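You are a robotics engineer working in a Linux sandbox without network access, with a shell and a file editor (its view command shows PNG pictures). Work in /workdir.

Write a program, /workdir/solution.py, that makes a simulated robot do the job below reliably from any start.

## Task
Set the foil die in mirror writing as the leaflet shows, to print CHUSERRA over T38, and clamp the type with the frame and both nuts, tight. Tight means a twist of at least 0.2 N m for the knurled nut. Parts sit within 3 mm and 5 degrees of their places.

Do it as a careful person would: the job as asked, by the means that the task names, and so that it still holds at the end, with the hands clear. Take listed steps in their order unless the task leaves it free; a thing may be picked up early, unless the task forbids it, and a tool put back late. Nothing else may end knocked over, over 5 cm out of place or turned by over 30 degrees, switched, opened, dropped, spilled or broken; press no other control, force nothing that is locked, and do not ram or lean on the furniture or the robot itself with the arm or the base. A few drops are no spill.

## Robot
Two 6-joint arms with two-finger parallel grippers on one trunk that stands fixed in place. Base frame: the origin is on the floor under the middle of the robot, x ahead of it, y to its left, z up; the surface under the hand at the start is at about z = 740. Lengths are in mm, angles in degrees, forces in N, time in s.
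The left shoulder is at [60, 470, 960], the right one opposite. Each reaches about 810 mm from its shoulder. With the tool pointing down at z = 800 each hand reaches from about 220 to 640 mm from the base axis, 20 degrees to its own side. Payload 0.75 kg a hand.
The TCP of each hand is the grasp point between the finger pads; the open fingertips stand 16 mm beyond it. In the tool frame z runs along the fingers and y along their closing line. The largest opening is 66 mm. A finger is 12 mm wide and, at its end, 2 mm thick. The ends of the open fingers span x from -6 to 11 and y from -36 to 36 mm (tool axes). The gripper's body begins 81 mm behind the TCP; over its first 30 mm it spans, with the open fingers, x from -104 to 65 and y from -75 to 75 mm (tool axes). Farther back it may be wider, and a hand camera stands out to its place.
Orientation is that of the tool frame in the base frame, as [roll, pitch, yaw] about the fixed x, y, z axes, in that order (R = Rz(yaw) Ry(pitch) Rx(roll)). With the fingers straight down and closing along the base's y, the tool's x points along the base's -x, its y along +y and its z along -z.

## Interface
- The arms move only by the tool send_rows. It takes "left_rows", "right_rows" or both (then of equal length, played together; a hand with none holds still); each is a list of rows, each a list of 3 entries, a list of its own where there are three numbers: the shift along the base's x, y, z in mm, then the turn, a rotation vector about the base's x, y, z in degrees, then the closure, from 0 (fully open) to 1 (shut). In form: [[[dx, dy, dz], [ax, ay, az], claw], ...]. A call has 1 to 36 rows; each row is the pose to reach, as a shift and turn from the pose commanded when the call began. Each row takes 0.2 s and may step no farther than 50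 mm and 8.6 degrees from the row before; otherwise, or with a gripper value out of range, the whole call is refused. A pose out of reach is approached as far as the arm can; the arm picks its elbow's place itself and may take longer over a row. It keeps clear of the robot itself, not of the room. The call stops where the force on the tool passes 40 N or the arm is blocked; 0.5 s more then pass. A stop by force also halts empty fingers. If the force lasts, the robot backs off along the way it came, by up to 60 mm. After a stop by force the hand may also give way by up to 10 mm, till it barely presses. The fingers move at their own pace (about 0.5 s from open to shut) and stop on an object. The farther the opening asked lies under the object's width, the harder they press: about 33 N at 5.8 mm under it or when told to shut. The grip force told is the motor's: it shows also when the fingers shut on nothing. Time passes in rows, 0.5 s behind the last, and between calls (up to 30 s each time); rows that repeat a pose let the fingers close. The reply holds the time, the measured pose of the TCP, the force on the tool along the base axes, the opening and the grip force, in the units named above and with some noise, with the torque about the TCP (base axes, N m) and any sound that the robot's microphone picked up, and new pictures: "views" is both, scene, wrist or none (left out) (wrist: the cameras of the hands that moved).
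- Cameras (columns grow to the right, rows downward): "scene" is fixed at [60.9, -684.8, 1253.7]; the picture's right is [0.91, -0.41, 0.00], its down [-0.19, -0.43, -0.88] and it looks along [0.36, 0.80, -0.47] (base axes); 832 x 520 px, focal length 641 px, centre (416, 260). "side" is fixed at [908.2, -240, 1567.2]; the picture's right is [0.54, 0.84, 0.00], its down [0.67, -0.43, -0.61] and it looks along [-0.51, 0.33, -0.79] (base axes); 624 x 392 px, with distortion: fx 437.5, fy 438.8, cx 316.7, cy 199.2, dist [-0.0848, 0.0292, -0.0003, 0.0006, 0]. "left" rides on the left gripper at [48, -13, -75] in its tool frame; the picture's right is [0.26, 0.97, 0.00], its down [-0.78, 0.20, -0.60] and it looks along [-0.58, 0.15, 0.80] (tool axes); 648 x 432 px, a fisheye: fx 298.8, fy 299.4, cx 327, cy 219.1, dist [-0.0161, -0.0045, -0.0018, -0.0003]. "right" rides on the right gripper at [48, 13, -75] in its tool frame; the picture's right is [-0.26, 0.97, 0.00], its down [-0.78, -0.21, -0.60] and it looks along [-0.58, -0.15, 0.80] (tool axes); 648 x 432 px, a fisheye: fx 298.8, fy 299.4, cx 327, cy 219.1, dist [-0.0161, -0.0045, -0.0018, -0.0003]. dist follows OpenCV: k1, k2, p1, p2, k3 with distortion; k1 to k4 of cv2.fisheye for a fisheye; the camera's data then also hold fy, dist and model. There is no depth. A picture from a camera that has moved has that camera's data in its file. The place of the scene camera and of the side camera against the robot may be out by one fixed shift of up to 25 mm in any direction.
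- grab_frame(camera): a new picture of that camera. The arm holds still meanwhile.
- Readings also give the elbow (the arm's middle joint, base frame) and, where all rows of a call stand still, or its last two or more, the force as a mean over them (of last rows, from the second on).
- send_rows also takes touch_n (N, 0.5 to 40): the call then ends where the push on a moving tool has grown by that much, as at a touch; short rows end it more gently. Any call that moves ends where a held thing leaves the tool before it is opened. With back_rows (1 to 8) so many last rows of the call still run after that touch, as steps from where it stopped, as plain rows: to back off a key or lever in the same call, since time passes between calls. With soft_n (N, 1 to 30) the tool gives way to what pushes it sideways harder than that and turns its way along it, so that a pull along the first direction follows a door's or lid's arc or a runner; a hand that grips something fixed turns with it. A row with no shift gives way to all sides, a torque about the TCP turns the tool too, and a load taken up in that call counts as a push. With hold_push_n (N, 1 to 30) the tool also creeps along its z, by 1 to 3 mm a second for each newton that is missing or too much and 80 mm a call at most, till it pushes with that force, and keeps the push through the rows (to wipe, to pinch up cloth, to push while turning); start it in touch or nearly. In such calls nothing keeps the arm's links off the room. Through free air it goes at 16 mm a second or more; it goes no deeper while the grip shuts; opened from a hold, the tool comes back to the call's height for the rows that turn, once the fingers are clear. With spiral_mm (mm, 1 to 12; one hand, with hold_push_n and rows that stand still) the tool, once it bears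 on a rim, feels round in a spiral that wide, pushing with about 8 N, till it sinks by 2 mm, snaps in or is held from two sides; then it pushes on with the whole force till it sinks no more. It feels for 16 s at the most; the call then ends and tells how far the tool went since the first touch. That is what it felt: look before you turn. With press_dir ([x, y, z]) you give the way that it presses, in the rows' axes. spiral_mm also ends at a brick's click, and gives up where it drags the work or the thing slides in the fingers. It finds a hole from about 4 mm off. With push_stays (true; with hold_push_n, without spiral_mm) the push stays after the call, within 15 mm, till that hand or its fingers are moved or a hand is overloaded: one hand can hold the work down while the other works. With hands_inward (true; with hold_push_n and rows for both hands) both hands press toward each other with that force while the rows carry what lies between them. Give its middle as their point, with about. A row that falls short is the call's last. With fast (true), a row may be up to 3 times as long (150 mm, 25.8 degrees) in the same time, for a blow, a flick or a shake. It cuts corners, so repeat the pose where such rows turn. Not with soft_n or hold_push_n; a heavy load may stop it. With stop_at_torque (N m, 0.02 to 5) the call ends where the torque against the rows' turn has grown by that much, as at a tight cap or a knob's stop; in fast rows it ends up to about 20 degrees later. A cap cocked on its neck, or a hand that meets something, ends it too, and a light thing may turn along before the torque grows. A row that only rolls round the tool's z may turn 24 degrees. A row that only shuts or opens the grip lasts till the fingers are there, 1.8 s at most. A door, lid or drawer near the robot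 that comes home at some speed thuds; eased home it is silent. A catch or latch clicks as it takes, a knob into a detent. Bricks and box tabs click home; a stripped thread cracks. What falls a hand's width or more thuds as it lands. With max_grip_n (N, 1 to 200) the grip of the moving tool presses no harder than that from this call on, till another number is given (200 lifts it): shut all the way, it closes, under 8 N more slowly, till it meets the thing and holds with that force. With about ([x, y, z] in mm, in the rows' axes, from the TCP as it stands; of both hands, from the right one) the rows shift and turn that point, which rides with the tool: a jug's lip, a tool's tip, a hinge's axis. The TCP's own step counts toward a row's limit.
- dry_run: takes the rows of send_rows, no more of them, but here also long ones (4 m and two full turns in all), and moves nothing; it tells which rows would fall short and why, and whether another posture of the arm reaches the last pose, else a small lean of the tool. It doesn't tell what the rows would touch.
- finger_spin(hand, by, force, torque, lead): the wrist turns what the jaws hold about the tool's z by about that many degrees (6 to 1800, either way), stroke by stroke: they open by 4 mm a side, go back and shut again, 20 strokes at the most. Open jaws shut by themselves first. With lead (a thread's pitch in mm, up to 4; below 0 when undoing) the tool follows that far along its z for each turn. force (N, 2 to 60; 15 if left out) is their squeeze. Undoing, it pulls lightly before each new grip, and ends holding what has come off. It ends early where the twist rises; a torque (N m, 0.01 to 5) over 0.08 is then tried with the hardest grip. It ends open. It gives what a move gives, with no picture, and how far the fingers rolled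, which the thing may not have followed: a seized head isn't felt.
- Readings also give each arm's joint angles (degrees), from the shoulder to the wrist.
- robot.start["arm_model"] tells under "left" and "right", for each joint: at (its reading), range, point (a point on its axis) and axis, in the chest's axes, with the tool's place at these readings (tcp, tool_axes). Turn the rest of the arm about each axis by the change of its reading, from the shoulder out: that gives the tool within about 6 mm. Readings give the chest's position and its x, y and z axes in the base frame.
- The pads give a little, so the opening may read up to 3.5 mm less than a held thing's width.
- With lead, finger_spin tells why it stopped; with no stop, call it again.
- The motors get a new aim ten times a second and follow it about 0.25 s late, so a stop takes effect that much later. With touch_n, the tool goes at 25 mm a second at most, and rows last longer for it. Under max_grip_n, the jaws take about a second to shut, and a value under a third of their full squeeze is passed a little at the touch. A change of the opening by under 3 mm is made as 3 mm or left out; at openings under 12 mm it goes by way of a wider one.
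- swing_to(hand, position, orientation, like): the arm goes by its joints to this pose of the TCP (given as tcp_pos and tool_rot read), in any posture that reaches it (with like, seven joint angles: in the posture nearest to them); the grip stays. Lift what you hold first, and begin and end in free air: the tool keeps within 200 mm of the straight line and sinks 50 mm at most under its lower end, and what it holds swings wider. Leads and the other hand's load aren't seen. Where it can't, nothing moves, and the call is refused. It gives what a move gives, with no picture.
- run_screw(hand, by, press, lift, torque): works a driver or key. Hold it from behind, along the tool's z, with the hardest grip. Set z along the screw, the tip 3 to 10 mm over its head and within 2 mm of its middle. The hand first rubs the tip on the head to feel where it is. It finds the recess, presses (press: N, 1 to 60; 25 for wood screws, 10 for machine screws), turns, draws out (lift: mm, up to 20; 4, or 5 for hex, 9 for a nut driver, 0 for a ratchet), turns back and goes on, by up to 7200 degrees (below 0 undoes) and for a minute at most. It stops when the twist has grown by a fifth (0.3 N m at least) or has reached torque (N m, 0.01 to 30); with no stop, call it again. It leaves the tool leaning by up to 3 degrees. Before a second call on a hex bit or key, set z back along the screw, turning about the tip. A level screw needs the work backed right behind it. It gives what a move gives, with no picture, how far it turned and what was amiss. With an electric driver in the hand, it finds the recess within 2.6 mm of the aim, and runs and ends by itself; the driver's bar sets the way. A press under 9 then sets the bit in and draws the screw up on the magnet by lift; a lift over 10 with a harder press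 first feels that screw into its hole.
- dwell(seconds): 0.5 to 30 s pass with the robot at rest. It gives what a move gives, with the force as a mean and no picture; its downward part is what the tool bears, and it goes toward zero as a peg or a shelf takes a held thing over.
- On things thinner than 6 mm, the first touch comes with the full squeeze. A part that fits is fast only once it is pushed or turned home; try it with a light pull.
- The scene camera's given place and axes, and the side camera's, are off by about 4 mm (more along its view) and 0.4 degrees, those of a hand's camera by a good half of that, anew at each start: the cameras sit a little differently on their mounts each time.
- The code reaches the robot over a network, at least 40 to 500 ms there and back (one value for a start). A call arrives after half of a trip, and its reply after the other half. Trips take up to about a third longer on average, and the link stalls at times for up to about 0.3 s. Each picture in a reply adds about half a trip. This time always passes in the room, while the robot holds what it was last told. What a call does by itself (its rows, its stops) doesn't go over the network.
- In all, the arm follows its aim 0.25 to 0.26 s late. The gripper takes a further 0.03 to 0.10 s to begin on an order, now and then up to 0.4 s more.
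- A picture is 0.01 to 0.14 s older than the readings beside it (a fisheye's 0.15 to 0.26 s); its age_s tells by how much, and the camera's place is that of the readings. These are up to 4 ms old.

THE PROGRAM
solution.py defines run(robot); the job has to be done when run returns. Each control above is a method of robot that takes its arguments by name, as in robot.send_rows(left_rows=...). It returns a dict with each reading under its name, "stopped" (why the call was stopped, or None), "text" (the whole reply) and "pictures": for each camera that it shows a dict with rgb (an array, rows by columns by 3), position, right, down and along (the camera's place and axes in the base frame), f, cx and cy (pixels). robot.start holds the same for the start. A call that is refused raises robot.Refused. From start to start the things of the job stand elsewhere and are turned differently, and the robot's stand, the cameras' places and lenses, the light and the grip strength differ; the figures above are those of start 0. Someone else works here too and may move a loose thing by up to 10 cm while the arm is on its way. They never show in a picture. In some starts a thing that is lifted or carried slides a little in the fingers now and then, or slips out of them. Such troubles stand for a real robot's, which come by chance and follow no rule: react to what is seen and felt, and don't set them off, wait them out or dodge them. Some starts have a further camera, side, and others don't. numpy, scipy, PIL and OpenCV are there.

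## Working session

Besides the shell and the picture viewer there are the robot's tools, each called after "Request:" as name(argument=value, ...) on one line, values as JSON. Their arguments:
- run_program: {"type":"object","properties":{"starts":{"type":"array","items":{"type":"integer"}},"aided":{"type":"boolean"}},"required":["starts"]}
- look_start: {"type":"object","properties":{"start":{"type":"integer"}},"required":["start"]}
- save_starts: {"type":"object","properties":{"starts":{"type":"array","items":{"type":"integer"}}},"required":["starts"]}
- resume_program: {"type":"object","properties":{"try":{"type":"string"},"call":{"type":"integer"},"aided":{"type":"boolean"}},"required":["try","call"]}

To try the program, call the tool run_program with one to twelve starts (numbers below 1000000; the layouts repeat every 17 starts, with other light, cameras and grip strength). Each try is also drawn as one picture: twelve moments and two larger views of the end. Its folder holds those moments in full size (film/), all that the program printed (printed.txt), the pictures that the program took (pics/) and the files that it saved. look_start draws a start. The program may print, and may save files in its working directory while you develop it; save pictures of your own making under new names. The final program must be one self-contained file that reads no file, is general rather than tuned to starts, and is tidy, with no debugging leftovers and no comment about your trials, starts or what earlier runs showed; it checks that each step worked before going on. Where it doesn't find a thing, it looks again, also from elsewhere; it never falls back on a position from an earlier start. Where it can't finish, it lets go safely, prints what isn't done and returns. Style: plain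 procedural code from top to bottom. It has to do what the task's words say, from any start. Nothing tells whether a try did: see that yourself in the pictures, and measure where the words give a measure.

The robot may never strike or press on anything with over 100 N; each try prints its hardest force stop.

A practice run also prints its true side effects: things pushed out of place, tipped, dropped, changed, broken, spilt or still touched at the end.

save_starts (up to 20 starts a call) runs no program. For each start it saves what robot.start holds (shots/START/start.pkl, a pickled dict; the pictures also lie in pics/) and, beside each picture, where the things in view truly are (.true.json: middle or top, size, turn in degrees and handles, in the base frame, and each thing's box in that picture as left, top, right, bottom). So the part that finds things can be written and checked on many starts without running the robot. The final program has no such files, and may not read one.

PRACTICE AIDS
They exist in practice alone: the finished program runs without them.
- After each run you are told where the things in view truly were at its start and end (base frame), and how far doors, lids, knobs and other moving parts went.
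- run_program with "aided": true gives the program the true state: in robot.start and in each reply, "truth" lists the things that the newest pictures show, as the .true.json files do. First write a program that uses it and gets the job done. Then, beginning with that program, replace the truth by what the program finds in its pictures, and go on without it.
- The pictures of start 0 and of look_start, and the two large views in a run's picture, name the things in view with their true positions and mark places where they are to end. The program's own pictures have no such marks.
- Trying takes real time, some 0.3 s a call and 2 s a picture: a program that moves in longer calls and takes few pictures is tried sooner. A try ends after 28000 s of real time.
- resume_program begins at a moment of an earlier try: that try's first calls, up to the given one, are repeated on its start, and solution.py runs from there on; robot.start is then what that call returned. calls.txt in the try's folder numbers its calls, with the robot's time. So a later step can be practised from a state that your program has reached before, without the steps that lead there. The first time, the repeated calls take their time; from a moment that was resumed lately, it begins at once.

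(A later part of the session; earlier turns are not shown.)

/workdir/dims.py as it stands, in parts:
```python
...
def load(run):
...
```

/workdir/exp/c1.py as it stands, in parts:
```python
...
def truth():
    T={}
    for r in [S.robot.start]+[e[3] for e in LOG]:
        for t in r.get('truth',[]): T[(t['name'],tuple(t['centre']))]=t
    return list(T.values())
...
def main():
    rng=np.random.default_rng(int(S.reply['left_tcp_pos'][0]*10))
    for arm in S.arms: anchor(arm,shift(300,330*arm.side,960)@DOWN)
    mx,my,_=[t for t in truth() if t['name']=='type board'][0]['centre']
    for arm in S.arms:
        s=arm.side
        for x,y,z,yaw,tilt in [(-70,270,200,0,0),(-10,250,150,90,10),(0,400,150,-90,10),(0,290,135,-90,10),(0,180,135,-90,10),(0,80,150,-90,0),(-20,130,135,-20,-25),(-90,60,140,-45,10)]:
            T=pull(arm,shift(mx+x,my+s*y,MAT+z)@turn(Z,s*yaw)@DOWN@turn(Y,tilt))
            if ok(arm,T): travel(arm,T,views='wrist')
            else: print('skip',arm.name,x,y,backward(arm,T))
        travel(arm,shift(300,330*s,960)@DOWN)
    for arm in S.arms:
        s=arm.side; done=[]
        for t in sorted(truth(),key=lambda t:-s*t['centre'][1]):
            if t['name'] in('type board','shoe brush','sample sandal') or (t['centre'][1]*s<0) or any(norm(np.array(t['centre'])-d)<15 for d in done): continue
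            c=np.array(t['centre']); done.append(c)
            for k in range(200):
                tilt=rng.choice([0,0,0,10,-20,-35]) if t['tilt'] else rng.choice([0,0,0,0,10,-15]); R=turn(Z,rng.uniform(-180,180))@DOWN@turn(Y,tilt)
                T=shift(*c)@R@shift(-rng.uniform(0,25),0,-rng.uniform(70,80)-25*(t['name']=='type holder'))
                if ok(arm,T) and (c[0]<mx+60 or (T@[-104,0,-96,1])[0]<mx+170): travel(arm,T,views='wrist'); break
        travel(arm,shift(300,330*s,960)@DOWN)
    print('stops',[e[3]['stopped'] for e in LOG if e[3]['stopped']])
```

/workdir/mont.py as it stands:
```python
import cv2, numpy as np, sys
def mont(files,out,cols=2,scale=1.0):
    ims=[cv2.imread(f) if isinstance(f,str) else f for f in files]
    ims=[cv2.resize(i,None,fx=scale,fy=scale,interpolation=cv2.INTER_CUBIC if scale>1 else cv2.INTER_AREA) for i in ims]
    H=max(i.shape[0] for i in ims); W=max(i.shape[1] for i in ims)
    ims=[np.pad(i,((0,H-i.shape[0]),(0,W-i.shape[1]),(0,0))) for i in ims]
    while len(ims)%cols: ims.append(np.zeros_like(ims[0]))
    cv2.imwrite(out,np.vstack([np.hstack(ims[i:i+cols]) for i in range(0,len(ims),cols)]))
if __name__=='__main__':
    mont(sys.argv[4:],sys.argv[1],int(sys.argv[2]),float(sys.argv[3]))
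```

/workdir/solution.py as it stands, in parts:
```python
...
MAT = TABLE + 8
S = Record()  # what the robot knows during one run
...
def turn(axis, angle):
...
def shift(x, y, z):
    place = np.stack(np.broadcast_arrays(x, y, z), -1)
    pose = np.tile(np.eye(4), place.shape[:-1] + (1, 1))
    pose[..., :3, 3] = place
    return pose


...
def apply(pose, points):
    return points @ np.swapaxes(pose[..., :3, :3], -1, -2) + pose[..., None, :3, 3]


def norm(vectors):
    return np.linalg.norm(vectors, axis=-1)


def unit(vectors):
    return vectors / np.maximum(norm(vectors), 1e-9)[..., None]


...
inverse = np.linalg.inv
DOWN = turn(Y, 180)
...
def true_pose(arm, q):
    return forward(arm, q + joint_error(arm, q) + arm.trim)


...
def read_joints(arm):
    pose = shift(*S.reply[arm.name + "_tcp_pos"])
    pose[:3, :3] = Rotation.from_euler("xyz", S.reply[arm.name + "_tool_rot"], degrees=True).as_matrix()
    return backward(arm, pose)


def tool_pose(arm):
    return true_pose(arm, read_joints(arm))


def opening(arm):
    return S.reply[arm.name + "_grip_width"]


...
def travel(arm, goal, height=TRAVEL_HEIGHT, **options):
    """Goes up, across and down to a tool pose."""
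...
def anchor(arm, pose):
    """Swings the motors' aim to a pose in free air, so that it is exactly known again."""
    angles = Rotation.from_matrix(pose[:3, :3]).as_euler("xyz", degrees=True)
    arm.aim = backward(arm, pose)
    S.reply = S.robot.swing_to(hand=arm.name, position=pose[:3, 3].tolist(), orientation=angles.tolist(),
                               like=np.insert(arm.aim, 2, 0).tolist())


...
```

View /workdir/v/a.png

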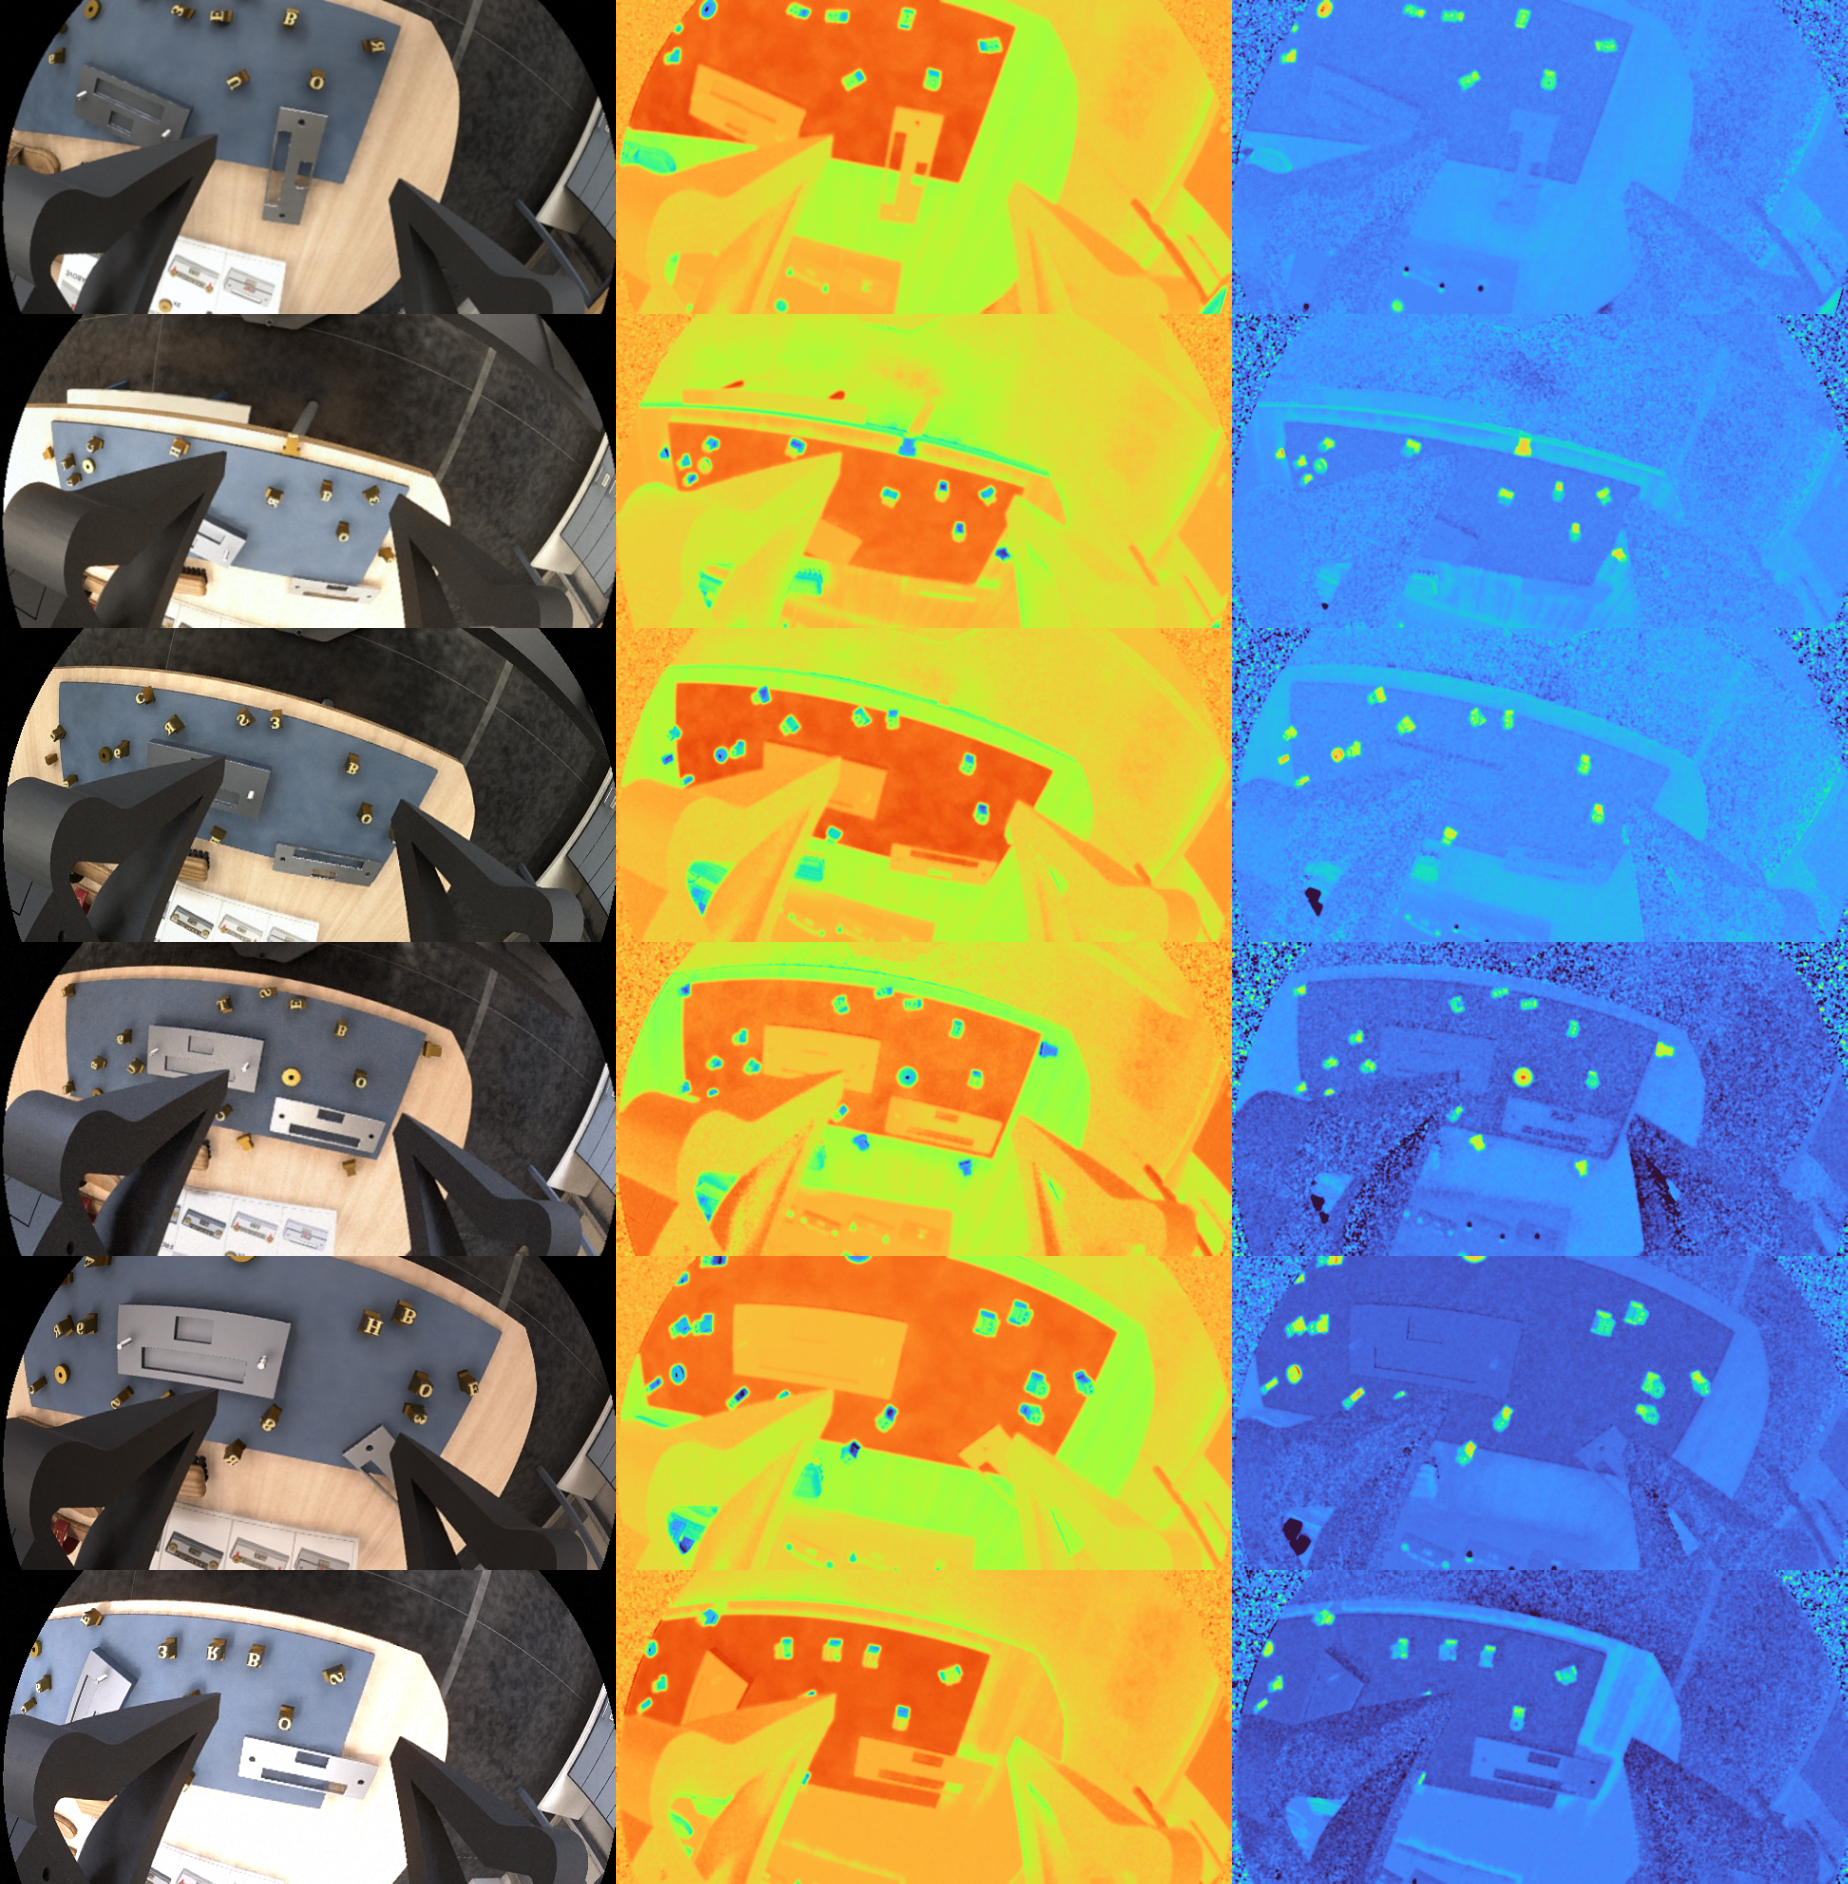

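```bash
cd /workdir && cat > p/40_camera.py <<'E'
# ---------------------------------------------------------------- pictures

# A finger as convex pieces; x and z in the tool frame, y from the middle of the jaws when they are shut.
FINGER = [np.array([(x, y, z) for x, z, *across in piece for y in across]) for piece in (
    [(6, 16.4, 0.2, 2.5), (-3.4, 16.4, 0.2, 2.5), (17, -37, 5.5, 26), (-22, -37, 5.5, 26)],
    [(17, -37, 5.5, 26), (23.6, -44, 6.2, 28), (26, -51, 6.8, 30), (22, -58, 7.4, 30), (-28, -56, 7, 28), (-22, -37, 5.5, 26)],
    [(17, -58, 7.5, 31), (17, -80, 9, 31), (-21, -58, 7.5, 31), (-21, -80, 9, 31)])]


def on_both_fingers(points, width):
    return [(points + [0, width / 2, 0]) * [1, side, 1] for side in (1, -1)]


def bent(angle, lens):
    square = angle * angle
    return 1 + square * (lens[0] + square * (lens[1] + square * (lens[2] + square * lens[3])))


def pixels(view, local):
    """Where points given in the camera's own axes show in its fisheye picture."""
    radius = np.hypot(local[..., 0], local[..., 1]) + 1e-9
    angle = np.arctan2(radius, local[..., 2])
    return local[..., :2] * (angle * bent(angle, view.lens) / radius)[..., None] * view.focal + view.centre


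def project(view, points):
    return pixels(view, (points - view.pose[:3, 3]) @ view.pose[:3, :3])


def rays(view, spots):
    flat = (spots - view.centre) / view.focal
    angle = norm(flat)
    for _ in range(5):
        angle = norm(flat) / bent(angle, view.lens)
    return np.concatenate([unit(flat) * np.sin(angle)[..., None], np.cos(angle)[..., None]], -1) @ view.pose[:3, :3].T


def at_height(view, spots, height):
    ray = rays(view, spots)
    return view.pose[:3, 3] + ray * ((height - view.pose[2, 3]) / np.minimum(ray[..., 2], -0.05))[..., None]


def sample(image, spots):
    """The picture's values at any array of pixel positions; zero outside it."""
    flat = spots.reshape(-1, 2).astype(np.float32)
    padded = np.resize(flat, (len(flat) // 1024 + 1, 1024, 2))
    values = cv2.remap(image, padded, None, cv2.INTER_LINEAR)
    return values.reshape((-1,) + image.shape[2:])[:len(flat)].reshape(spots.shape[:-1] + image.shape[2:])


def outline(view, points):
    """The outline of a convex body in the picture."""
    sight = points - view.pose[:3, 3]
    axis = unit(unit(sight).mean(0))
    across = np.linalg.svd(axis[None])[2][1:]
    corners = points[cv2.convexHull((sight @ across.T / (sight @ axis)[:, None]).astype(np.float32), returnPoints=False).ravel()]
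    return project(view, np.linspace(corners, np.roll(corners, -1, 0), 8, endpoint=False, axis=1).reshape(-1, 3))


def painted(view, bodies, grow=0):
    """Mask of the pixels that convex bodies cover."""
    mask = np.zeros(view.rgb.shape[:2], np.uint8)
    for body in bodies:
        cv2.fillPoly(mask, [np.round(outline(view, body) * 8).astype(np.int32)], 1, shift=3)
    return cv2.dilate(mask, cv2.getStructuringElement(cv2.MORPH_ELLIPSE, (2 * grow + 1,) * 2)) > 0


def clear_of_fingers(view, margin):
    tool = view.pose @ inverse(view.arm.mount)
    fingers = [apply(tool, side) for piece in FINGER for side in on_both_fingers(piece, view.opening)]
    rows, columns = np.indices(view.rgb.shape[:2])
    inside = np.hypot(columns - view.centre[0], rows - view.centre[1]) < 1.05 * view.focal[0]
    return (inside & ~painted(view, fingers, margin)).astype(np.float32)


def given_pose(picture):
    pose = shift(*picture["position"])
    pose[:3, :3] = Rotation.from_matrix(np.array([picture["right"], picture["down"], picture["along"]]).T).as_matrix()
    return pose


def new_view(arm, margin=3):
    """The hand camera's picture in the last reply, with its colours sorted out."""
    picture = S.reply["pictures"][arm.name]
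    q = read_joints(arm)
    view = Record(arm=arm, q=q, opening=opening(arm), pose=true_pose(arm, q) @ arm.mount, rgb=picture["rgb"],
                  focal=np.array([picture["f"], picture["fy"]]), centre=np.array([picture["cx"], picture["cy"]]),
                  lens=picture["dist"])
    view.clear = clear_of_fingers(view, margin)
    smooth = cv2.GaussianBlur(view.rgb.astype(np.float32), (0, 0), 0.8)
    red, green, blue = np.moveaxis(np.log(smooth + 6), -1, 0)
    view.blue, view.yellow, view.bright = blue - red, green - (blue + red) / 2, smooth.mean(-1)
    lit = (view.clear > 0) & (view.bright > 40)
    counts, levels = np.histogram(view.blue[lit], np.arange(0.1, 0.9, 0.02))
    counts = np.convolve(counts, np.ones(3), "same")
    level = levels[np.flatnonzero(counts >= counts.max() / 4)[-1]]
    mat = lit & (view.blue > level - 0.1)
    if mat.sum() > 4000:
        arm.mat_colour = np.median(view.blue[mat]), np.median(view.yellow[mat])
    view.blue -= arm.mat_colour[0]
    view.yellow -= arm.mat_colour[1]
    return view


E
cat > p/60_calibrate.py <<'E'
# ---------------------------------------------------------------- the mat and the arms' errors

MAT_SIZE = np.array([236.0, 640.0])


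def find_mat_roughly(views):
    """The place of the rectangle that covers the most blue and the least else."""
    x, y = np.meshgrid(np.arange(100, 900, 8.0), np.arange(-640, 640, 8.0), indexing="ij")
    votes = np.zeros(x.shape, np.float32)
    for view in views:
        points = np.dstack([x, y, np.full(x.shape, MAT)])
        blue = np.where((view.blue > -0.13) & (view.bright > 30), 1, -0.6).astype(np.float32)
        votes += sample(blue * view.clear, project(view, points)) * unit(view.pose[:3, 3] - points)[..., 2] ** 2
    best = cv2.boxFilter(votes, -1, tuple((MAT_SIZE[::-1] / 8).astype(int)), borderType=cv2.BORDER_CONSTANT).argmax()
    return shift(x.flat[best], y.flat[best], MAT)


E
python3 - <<'E'
s=open('/workdir/exp/c1.py').read()
s=s.replace("    for arm in S.arms: anchor(arm,shift(300,330*arm.side,960)@DOWN)\n    mx,my,_=[t for t in truth() if t['name']=='type board'][0]['centre']\n",
"""    V=[]
    for arm in S.arms:
        arm.mount=inverse(tool_pose(arm))@given_pose(S.reply['pictures'][arm.name]); arm.mat_colour=(.35,0); V.append(new_view(arm,10))
    for arm in S.arms: anchor(arm,shift(300,330*arm.side,960)@DOWN)
    for arm in S.arms:
        travel(arm,shift(380,200*arm.side,1000)@DOWN@turn(Y,10),views='wrist'); V.append(new_view(arm,10)); travel(arm,shift(300,330*arm.side,960)@DOWN)
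    mx,my,_=find_mat_roughly(V)[:3,3]; print('mat',mx,my,find_mat_roughly(V[:2])[:2,3])
""")
open('/workdir/exp/c1.py','w').write(s)
E
cat p/00* p/10* p/20* p/30* p/40* p/60* exp/c1.py > solution.py; cat > t.py <<'E'
exec(open('solution.py').read())
for i in range(17):
    S.reply=pickle.load(open(f'shots/{i}/start.pkl','rb'))
    S.arms=[Record(name=n,side=s,shoulder=np.array([60,470*s,960.]),error=np.zeros(12),trim=np.zeros(6)) for n,s in(('left',1),('right',-1))]
    V=[]
    for arm in S.arms:
        arm.mount=inverse(tool_pose(arm))@given_pose(S.reply['pictures'][arm.name]); arm.mat_colour=(.35,0); V.append(new_view(arm,10))
    print(i,find_mat_roughly(V)[:2,3],[np.round(a.mat_colour,2) for a in S.arms])
E
python3 t.py
```

```text
0 [436.  16.] [array([ 0.24, -0.  ], dtype=float32), array([ 0.2 , -0.01], dtype=float32)]
1 [484.   0.] [array([ 0.19, -0.03], dtype=float32), array([ 0.21, -0.02], dtype=float32)]
2 [524.  48.] [array([ 0.19, -0.  ], dtype=float32), array([ 0.17, -0.01], dtype=float32)]
3 [428.  16.] [array([ 0.3 , -0.01], dtype=float32), array([ 0.26, -0.02], dtype=float32)]
4 [388.  40.] [array([ 0.22, -0.02], dtype=float32), array([ 0.22, -0.02], dtype=float32)]
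5 [428.  88.] [array([ 0.17, -0.  ], dtype=float32), array([0.21, 0.01], dtype=float32)]
6 [492. -16.] [array([0.25, 0.01], dtype=float32), array([0.26, 0.  ], dtype=float32)]
7 [396.  72.] [array([ 0.12, -0.03], dtype=float32), array([ 0.2 , -0.02], dtype=float32)]
8 [460.  88.] [array([ 0.15, -0.03], dtype=float32), array([ 0.19, -0.02], dtype=float32)]
9 [476.  72.] [array([0.19, 0.  ], dtype=float32), array([0.23, 0.  ], dtype=float32)]
10 [388. -88.] [array([ 0.19, -0.04], dtype=float32), array([ 0.18, -0.04], dtype=float32)]
11 [484.   8.] [array([ 0.26, -0.04], dtype=float32), array([ 0.24, -0.04], dtype=float32)]
12 [476.  40.] [array([ 0.26, -0.01], dtype=float32), array([ 0.24, -0.02], dtype=float32)]
13 [380.  40.] [array([ 0.17, -0.03], dtype=float32), array([ 0.16, -0.03], dtype=float32)]
14 [372.  40.] [array([ 0.25, -0.  ], dtype=float32), array([ 0.16, -0.02], dtype=float32)]
15 [388.   8.] [array([ 0.24, -0.02], dtype=float32), array([ 0.25, -0.02], dtype=float32)]
16 [ 380. -112.] [array([ 0.3 , -0.01], dtype=float32), array([ 0.33, -0.01], dtype=float32)]
```

Request:
run_program(starts=[1,2], aided=true)

```text
start 1: the program ran to its end; ended at 220 s after 53 calls; force stops 0; side effects: none; picture: runs/012_start1/film.png
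truly, at the start (base frame, mm): type holder middle [486.0, -22.0, 768.0], turned -90.0 degrees; letter c type middle [364.0, 13.0, 754.0], turned 10.0 degrees; letter h type middle [434.0, 218.0, 762.0], turned -180.0 degrees; letter u type middle [414.0, -20.0, 762.0], turned 66.0 degrees; letter s type middle [555.0, 16.0, 762.0], turned -56.0 degrees; letter e type middle [377.0, 131.0, 762.0], turned -110.0 degrees; letter r type middle [377.0, -317.0, 762.0], turned -21.0 degrees; letter r type middle [446.0, 298.0, 762.0], turned 109.0 degrees; letter a type middle [498.0, -354.0, 758.0], turned 153.0 degrees; letter t type middle [446.0, -325.0, 762.0], turned -160.0 degrees; figure three type middle [477.0, 108.0, 762.0], turned -154.0 degrees; figure eight type middle [537.0, -202.0, 762.0], turned -137.0 degrees; clamp frame middle [617.0, 202.0, 751.0], turned 10.0 degrees; knurled nut middle [446.0, -202.0, 753.0], turned -1.0 degrees; knurled nut middle [466.0, -263.0, 753.0], turned -81.0 degrees; figure six type middle [471.0, -167.0, 762.0], turned -90.0 degrees
truly, at the end (base frame, mm): type holder middle [486.0, -22.0, 768.0], turned -90.0 degrees; letter c type middle [364.0, 13.0, 754.0], turned 10.0 degrees; letter h type middle [434.0, 218.0, 762.0], turned -180.0 degrees; letter u type middle [414.0, -20.0, 762.0], turned 66.0 degrees; letter s type middle [555.0, 16.0, 762.0], turned -56.0 degrees; letter e type middle [377.0, 131.0, 762.0], turned -110.0 degrees; letter r type middle [377.0, -317.0, 762.0], turned -21.0 degrees; letter r type middle [446.0, 298.0, 762.0], turned 109.0 degrees; letter a type middle [498.0, -354.0, 758.0], turned 153.0 degrees; letter t type middle [446.0, -325.0, 762.0], turned -160.0 degrees; figure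 three type middle [477.0, 108.0, 762.0], turned -154.0 degrees; figure eight type middle [537.0, -202.0, 762.0], turned -137.0 degrees; clamp frame middle [617.0, 202.0, 751.0], turned 10.0 degrees; knurled nut middle [446.0, -202.0, 753.0], turned -1.0 degrees; knurled nut middle [561.0, -278.0, 753.0], turned -68.0 degrees; letter b type middle [407.0, 170.0, 762.0], turned -90.0 degrees
mat 484.0 0.0 [484.   0.]
stops []

start 2: the program ran to its end; ended at 203 s after 50 calls; force stops 0; side effects: none; picture: runs/012_start2/film.png
truly, at the start (base frame, mm): type holder middle [580.0, 21.0, 768.0], turned 70.0 degrees; letter c type middle [452.0, -159.0, 762.0], turned -16.0 degrees; letter h type middle [436.0, 2.0, 762.0], turned -17.0 degrees; letter u type middle [528.0, -226.0, 762.0], turned 7.0 degrees; letter s type middle [555.0, 366.0, 757.0], turned 15.0 degrees; letter e type middle [482.0, -1.0, 762.0], turned -17.0 degrees; letter r type middle [485.0, 151.0, 762.0], turned 170.0 degrees; letter r type middle [404.0, 159.0, 747.0], turned -169.0 degrees; letter a type middle [617.0, -250.0, 762.0], turned 43.0 degrees; letter t type middle [494.0, -234.0, 762.0], turned 103.0 degrees; figure three type middle [446.0, 290.0, 762.0], turned 46.0 degrees; figure eight type middle [493.0, -315.0, 746.0], turned -13.0 degrees; clamp frame middle [676.0, 306.0, 749.0], turned -89.0 degrees; knurled nut middle [563.0, -119.0, 753.0], turned -25.0 degrees; knurled nut middle [498.0, -185.0, 753.0], turned -89.0 degrees; letter b type middle [457.0, 222.0, 762.0], turned -90.0 degrees
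truly, at the end (base frame, mm): type holder middle [580.0, 21.0, 768.0], turned 70.0 degrees; letter c type middle [452.0, -159.0, 762.0], turned -16.0 degrees; letter h type middle [436.0, 2.0, 762.0], turned -17.0 degrees; letter u type middle [528.0, -226.0, 762.0], turned 7.0 degrees; letter s type middle [555.0, 366.0, 757.0], turned 15.0 degrees; letter e type middle [482.0, -1.0, 762.0], turned -17.0 degrees; letter r type middle [485.0, 151.0, 762.0], turned 170.0 degrees; letter r type middle [404.0, 159.0, 747.0], turned -169.0 degrees; letter a type middle [617.0, -250.0, 762.0], turned 43.0 degrees; letter t type middle [494.0, -234.0, 762.0], turned 103.0 degrees; figure three type middle [446.0, 290.0, 762.0], turned 46.0 degrees; figure eight type middle [493.0, -315.0, 746.0], turned -13.0 degrees; clamp frame middle [676.0, 306.0, 749.0], turned -89.0 degrees; knurled nut middle [563.0, -119.0, 753.0], turned -25.0 degrees; knurled nut middle [498.0, -185.0, 753.0], turned -89.0 degrees; letter b type middle [457.0, 222.0, 762.0], turned -90.0 degrees
mat 540.0 48.0 [524.  48.]
stops []
```

```bash
cd /workdir; ls -la runs/012_start1
```

```text
total 34264
drwxr-xr-x  4 agent agent     4096 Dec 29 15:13 .
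drwxr-xr-x 17 agent agent     4096 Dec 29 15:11 ..
-rw-r--r--  1 agent agent     1069 Jan  1  1970 calls.txt
drwxr-xr-x  2 agent agent     4096 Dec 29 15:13 film
-rw-r--r--  1 agent agent  1613231 Jan  1  1970 film.png
-rw-r--r--  1 agent agent 33423992 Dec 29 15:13 log.pkl
drwxr-xr-x  2 agent agent     4096 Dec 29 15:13 pics
-rw-r--r--  1 agent agent       35 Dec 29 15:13 printed.txt
-rw-r--r--  1 agent agent    17719 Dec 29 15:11 solution.py
```

```bash
cd /workdir; python3 mont.py v/a.png 6 .5 $(ls runs/012_start2/pics/*.png | grep -v 000_ | head -36)
```

```text
(no output)
```

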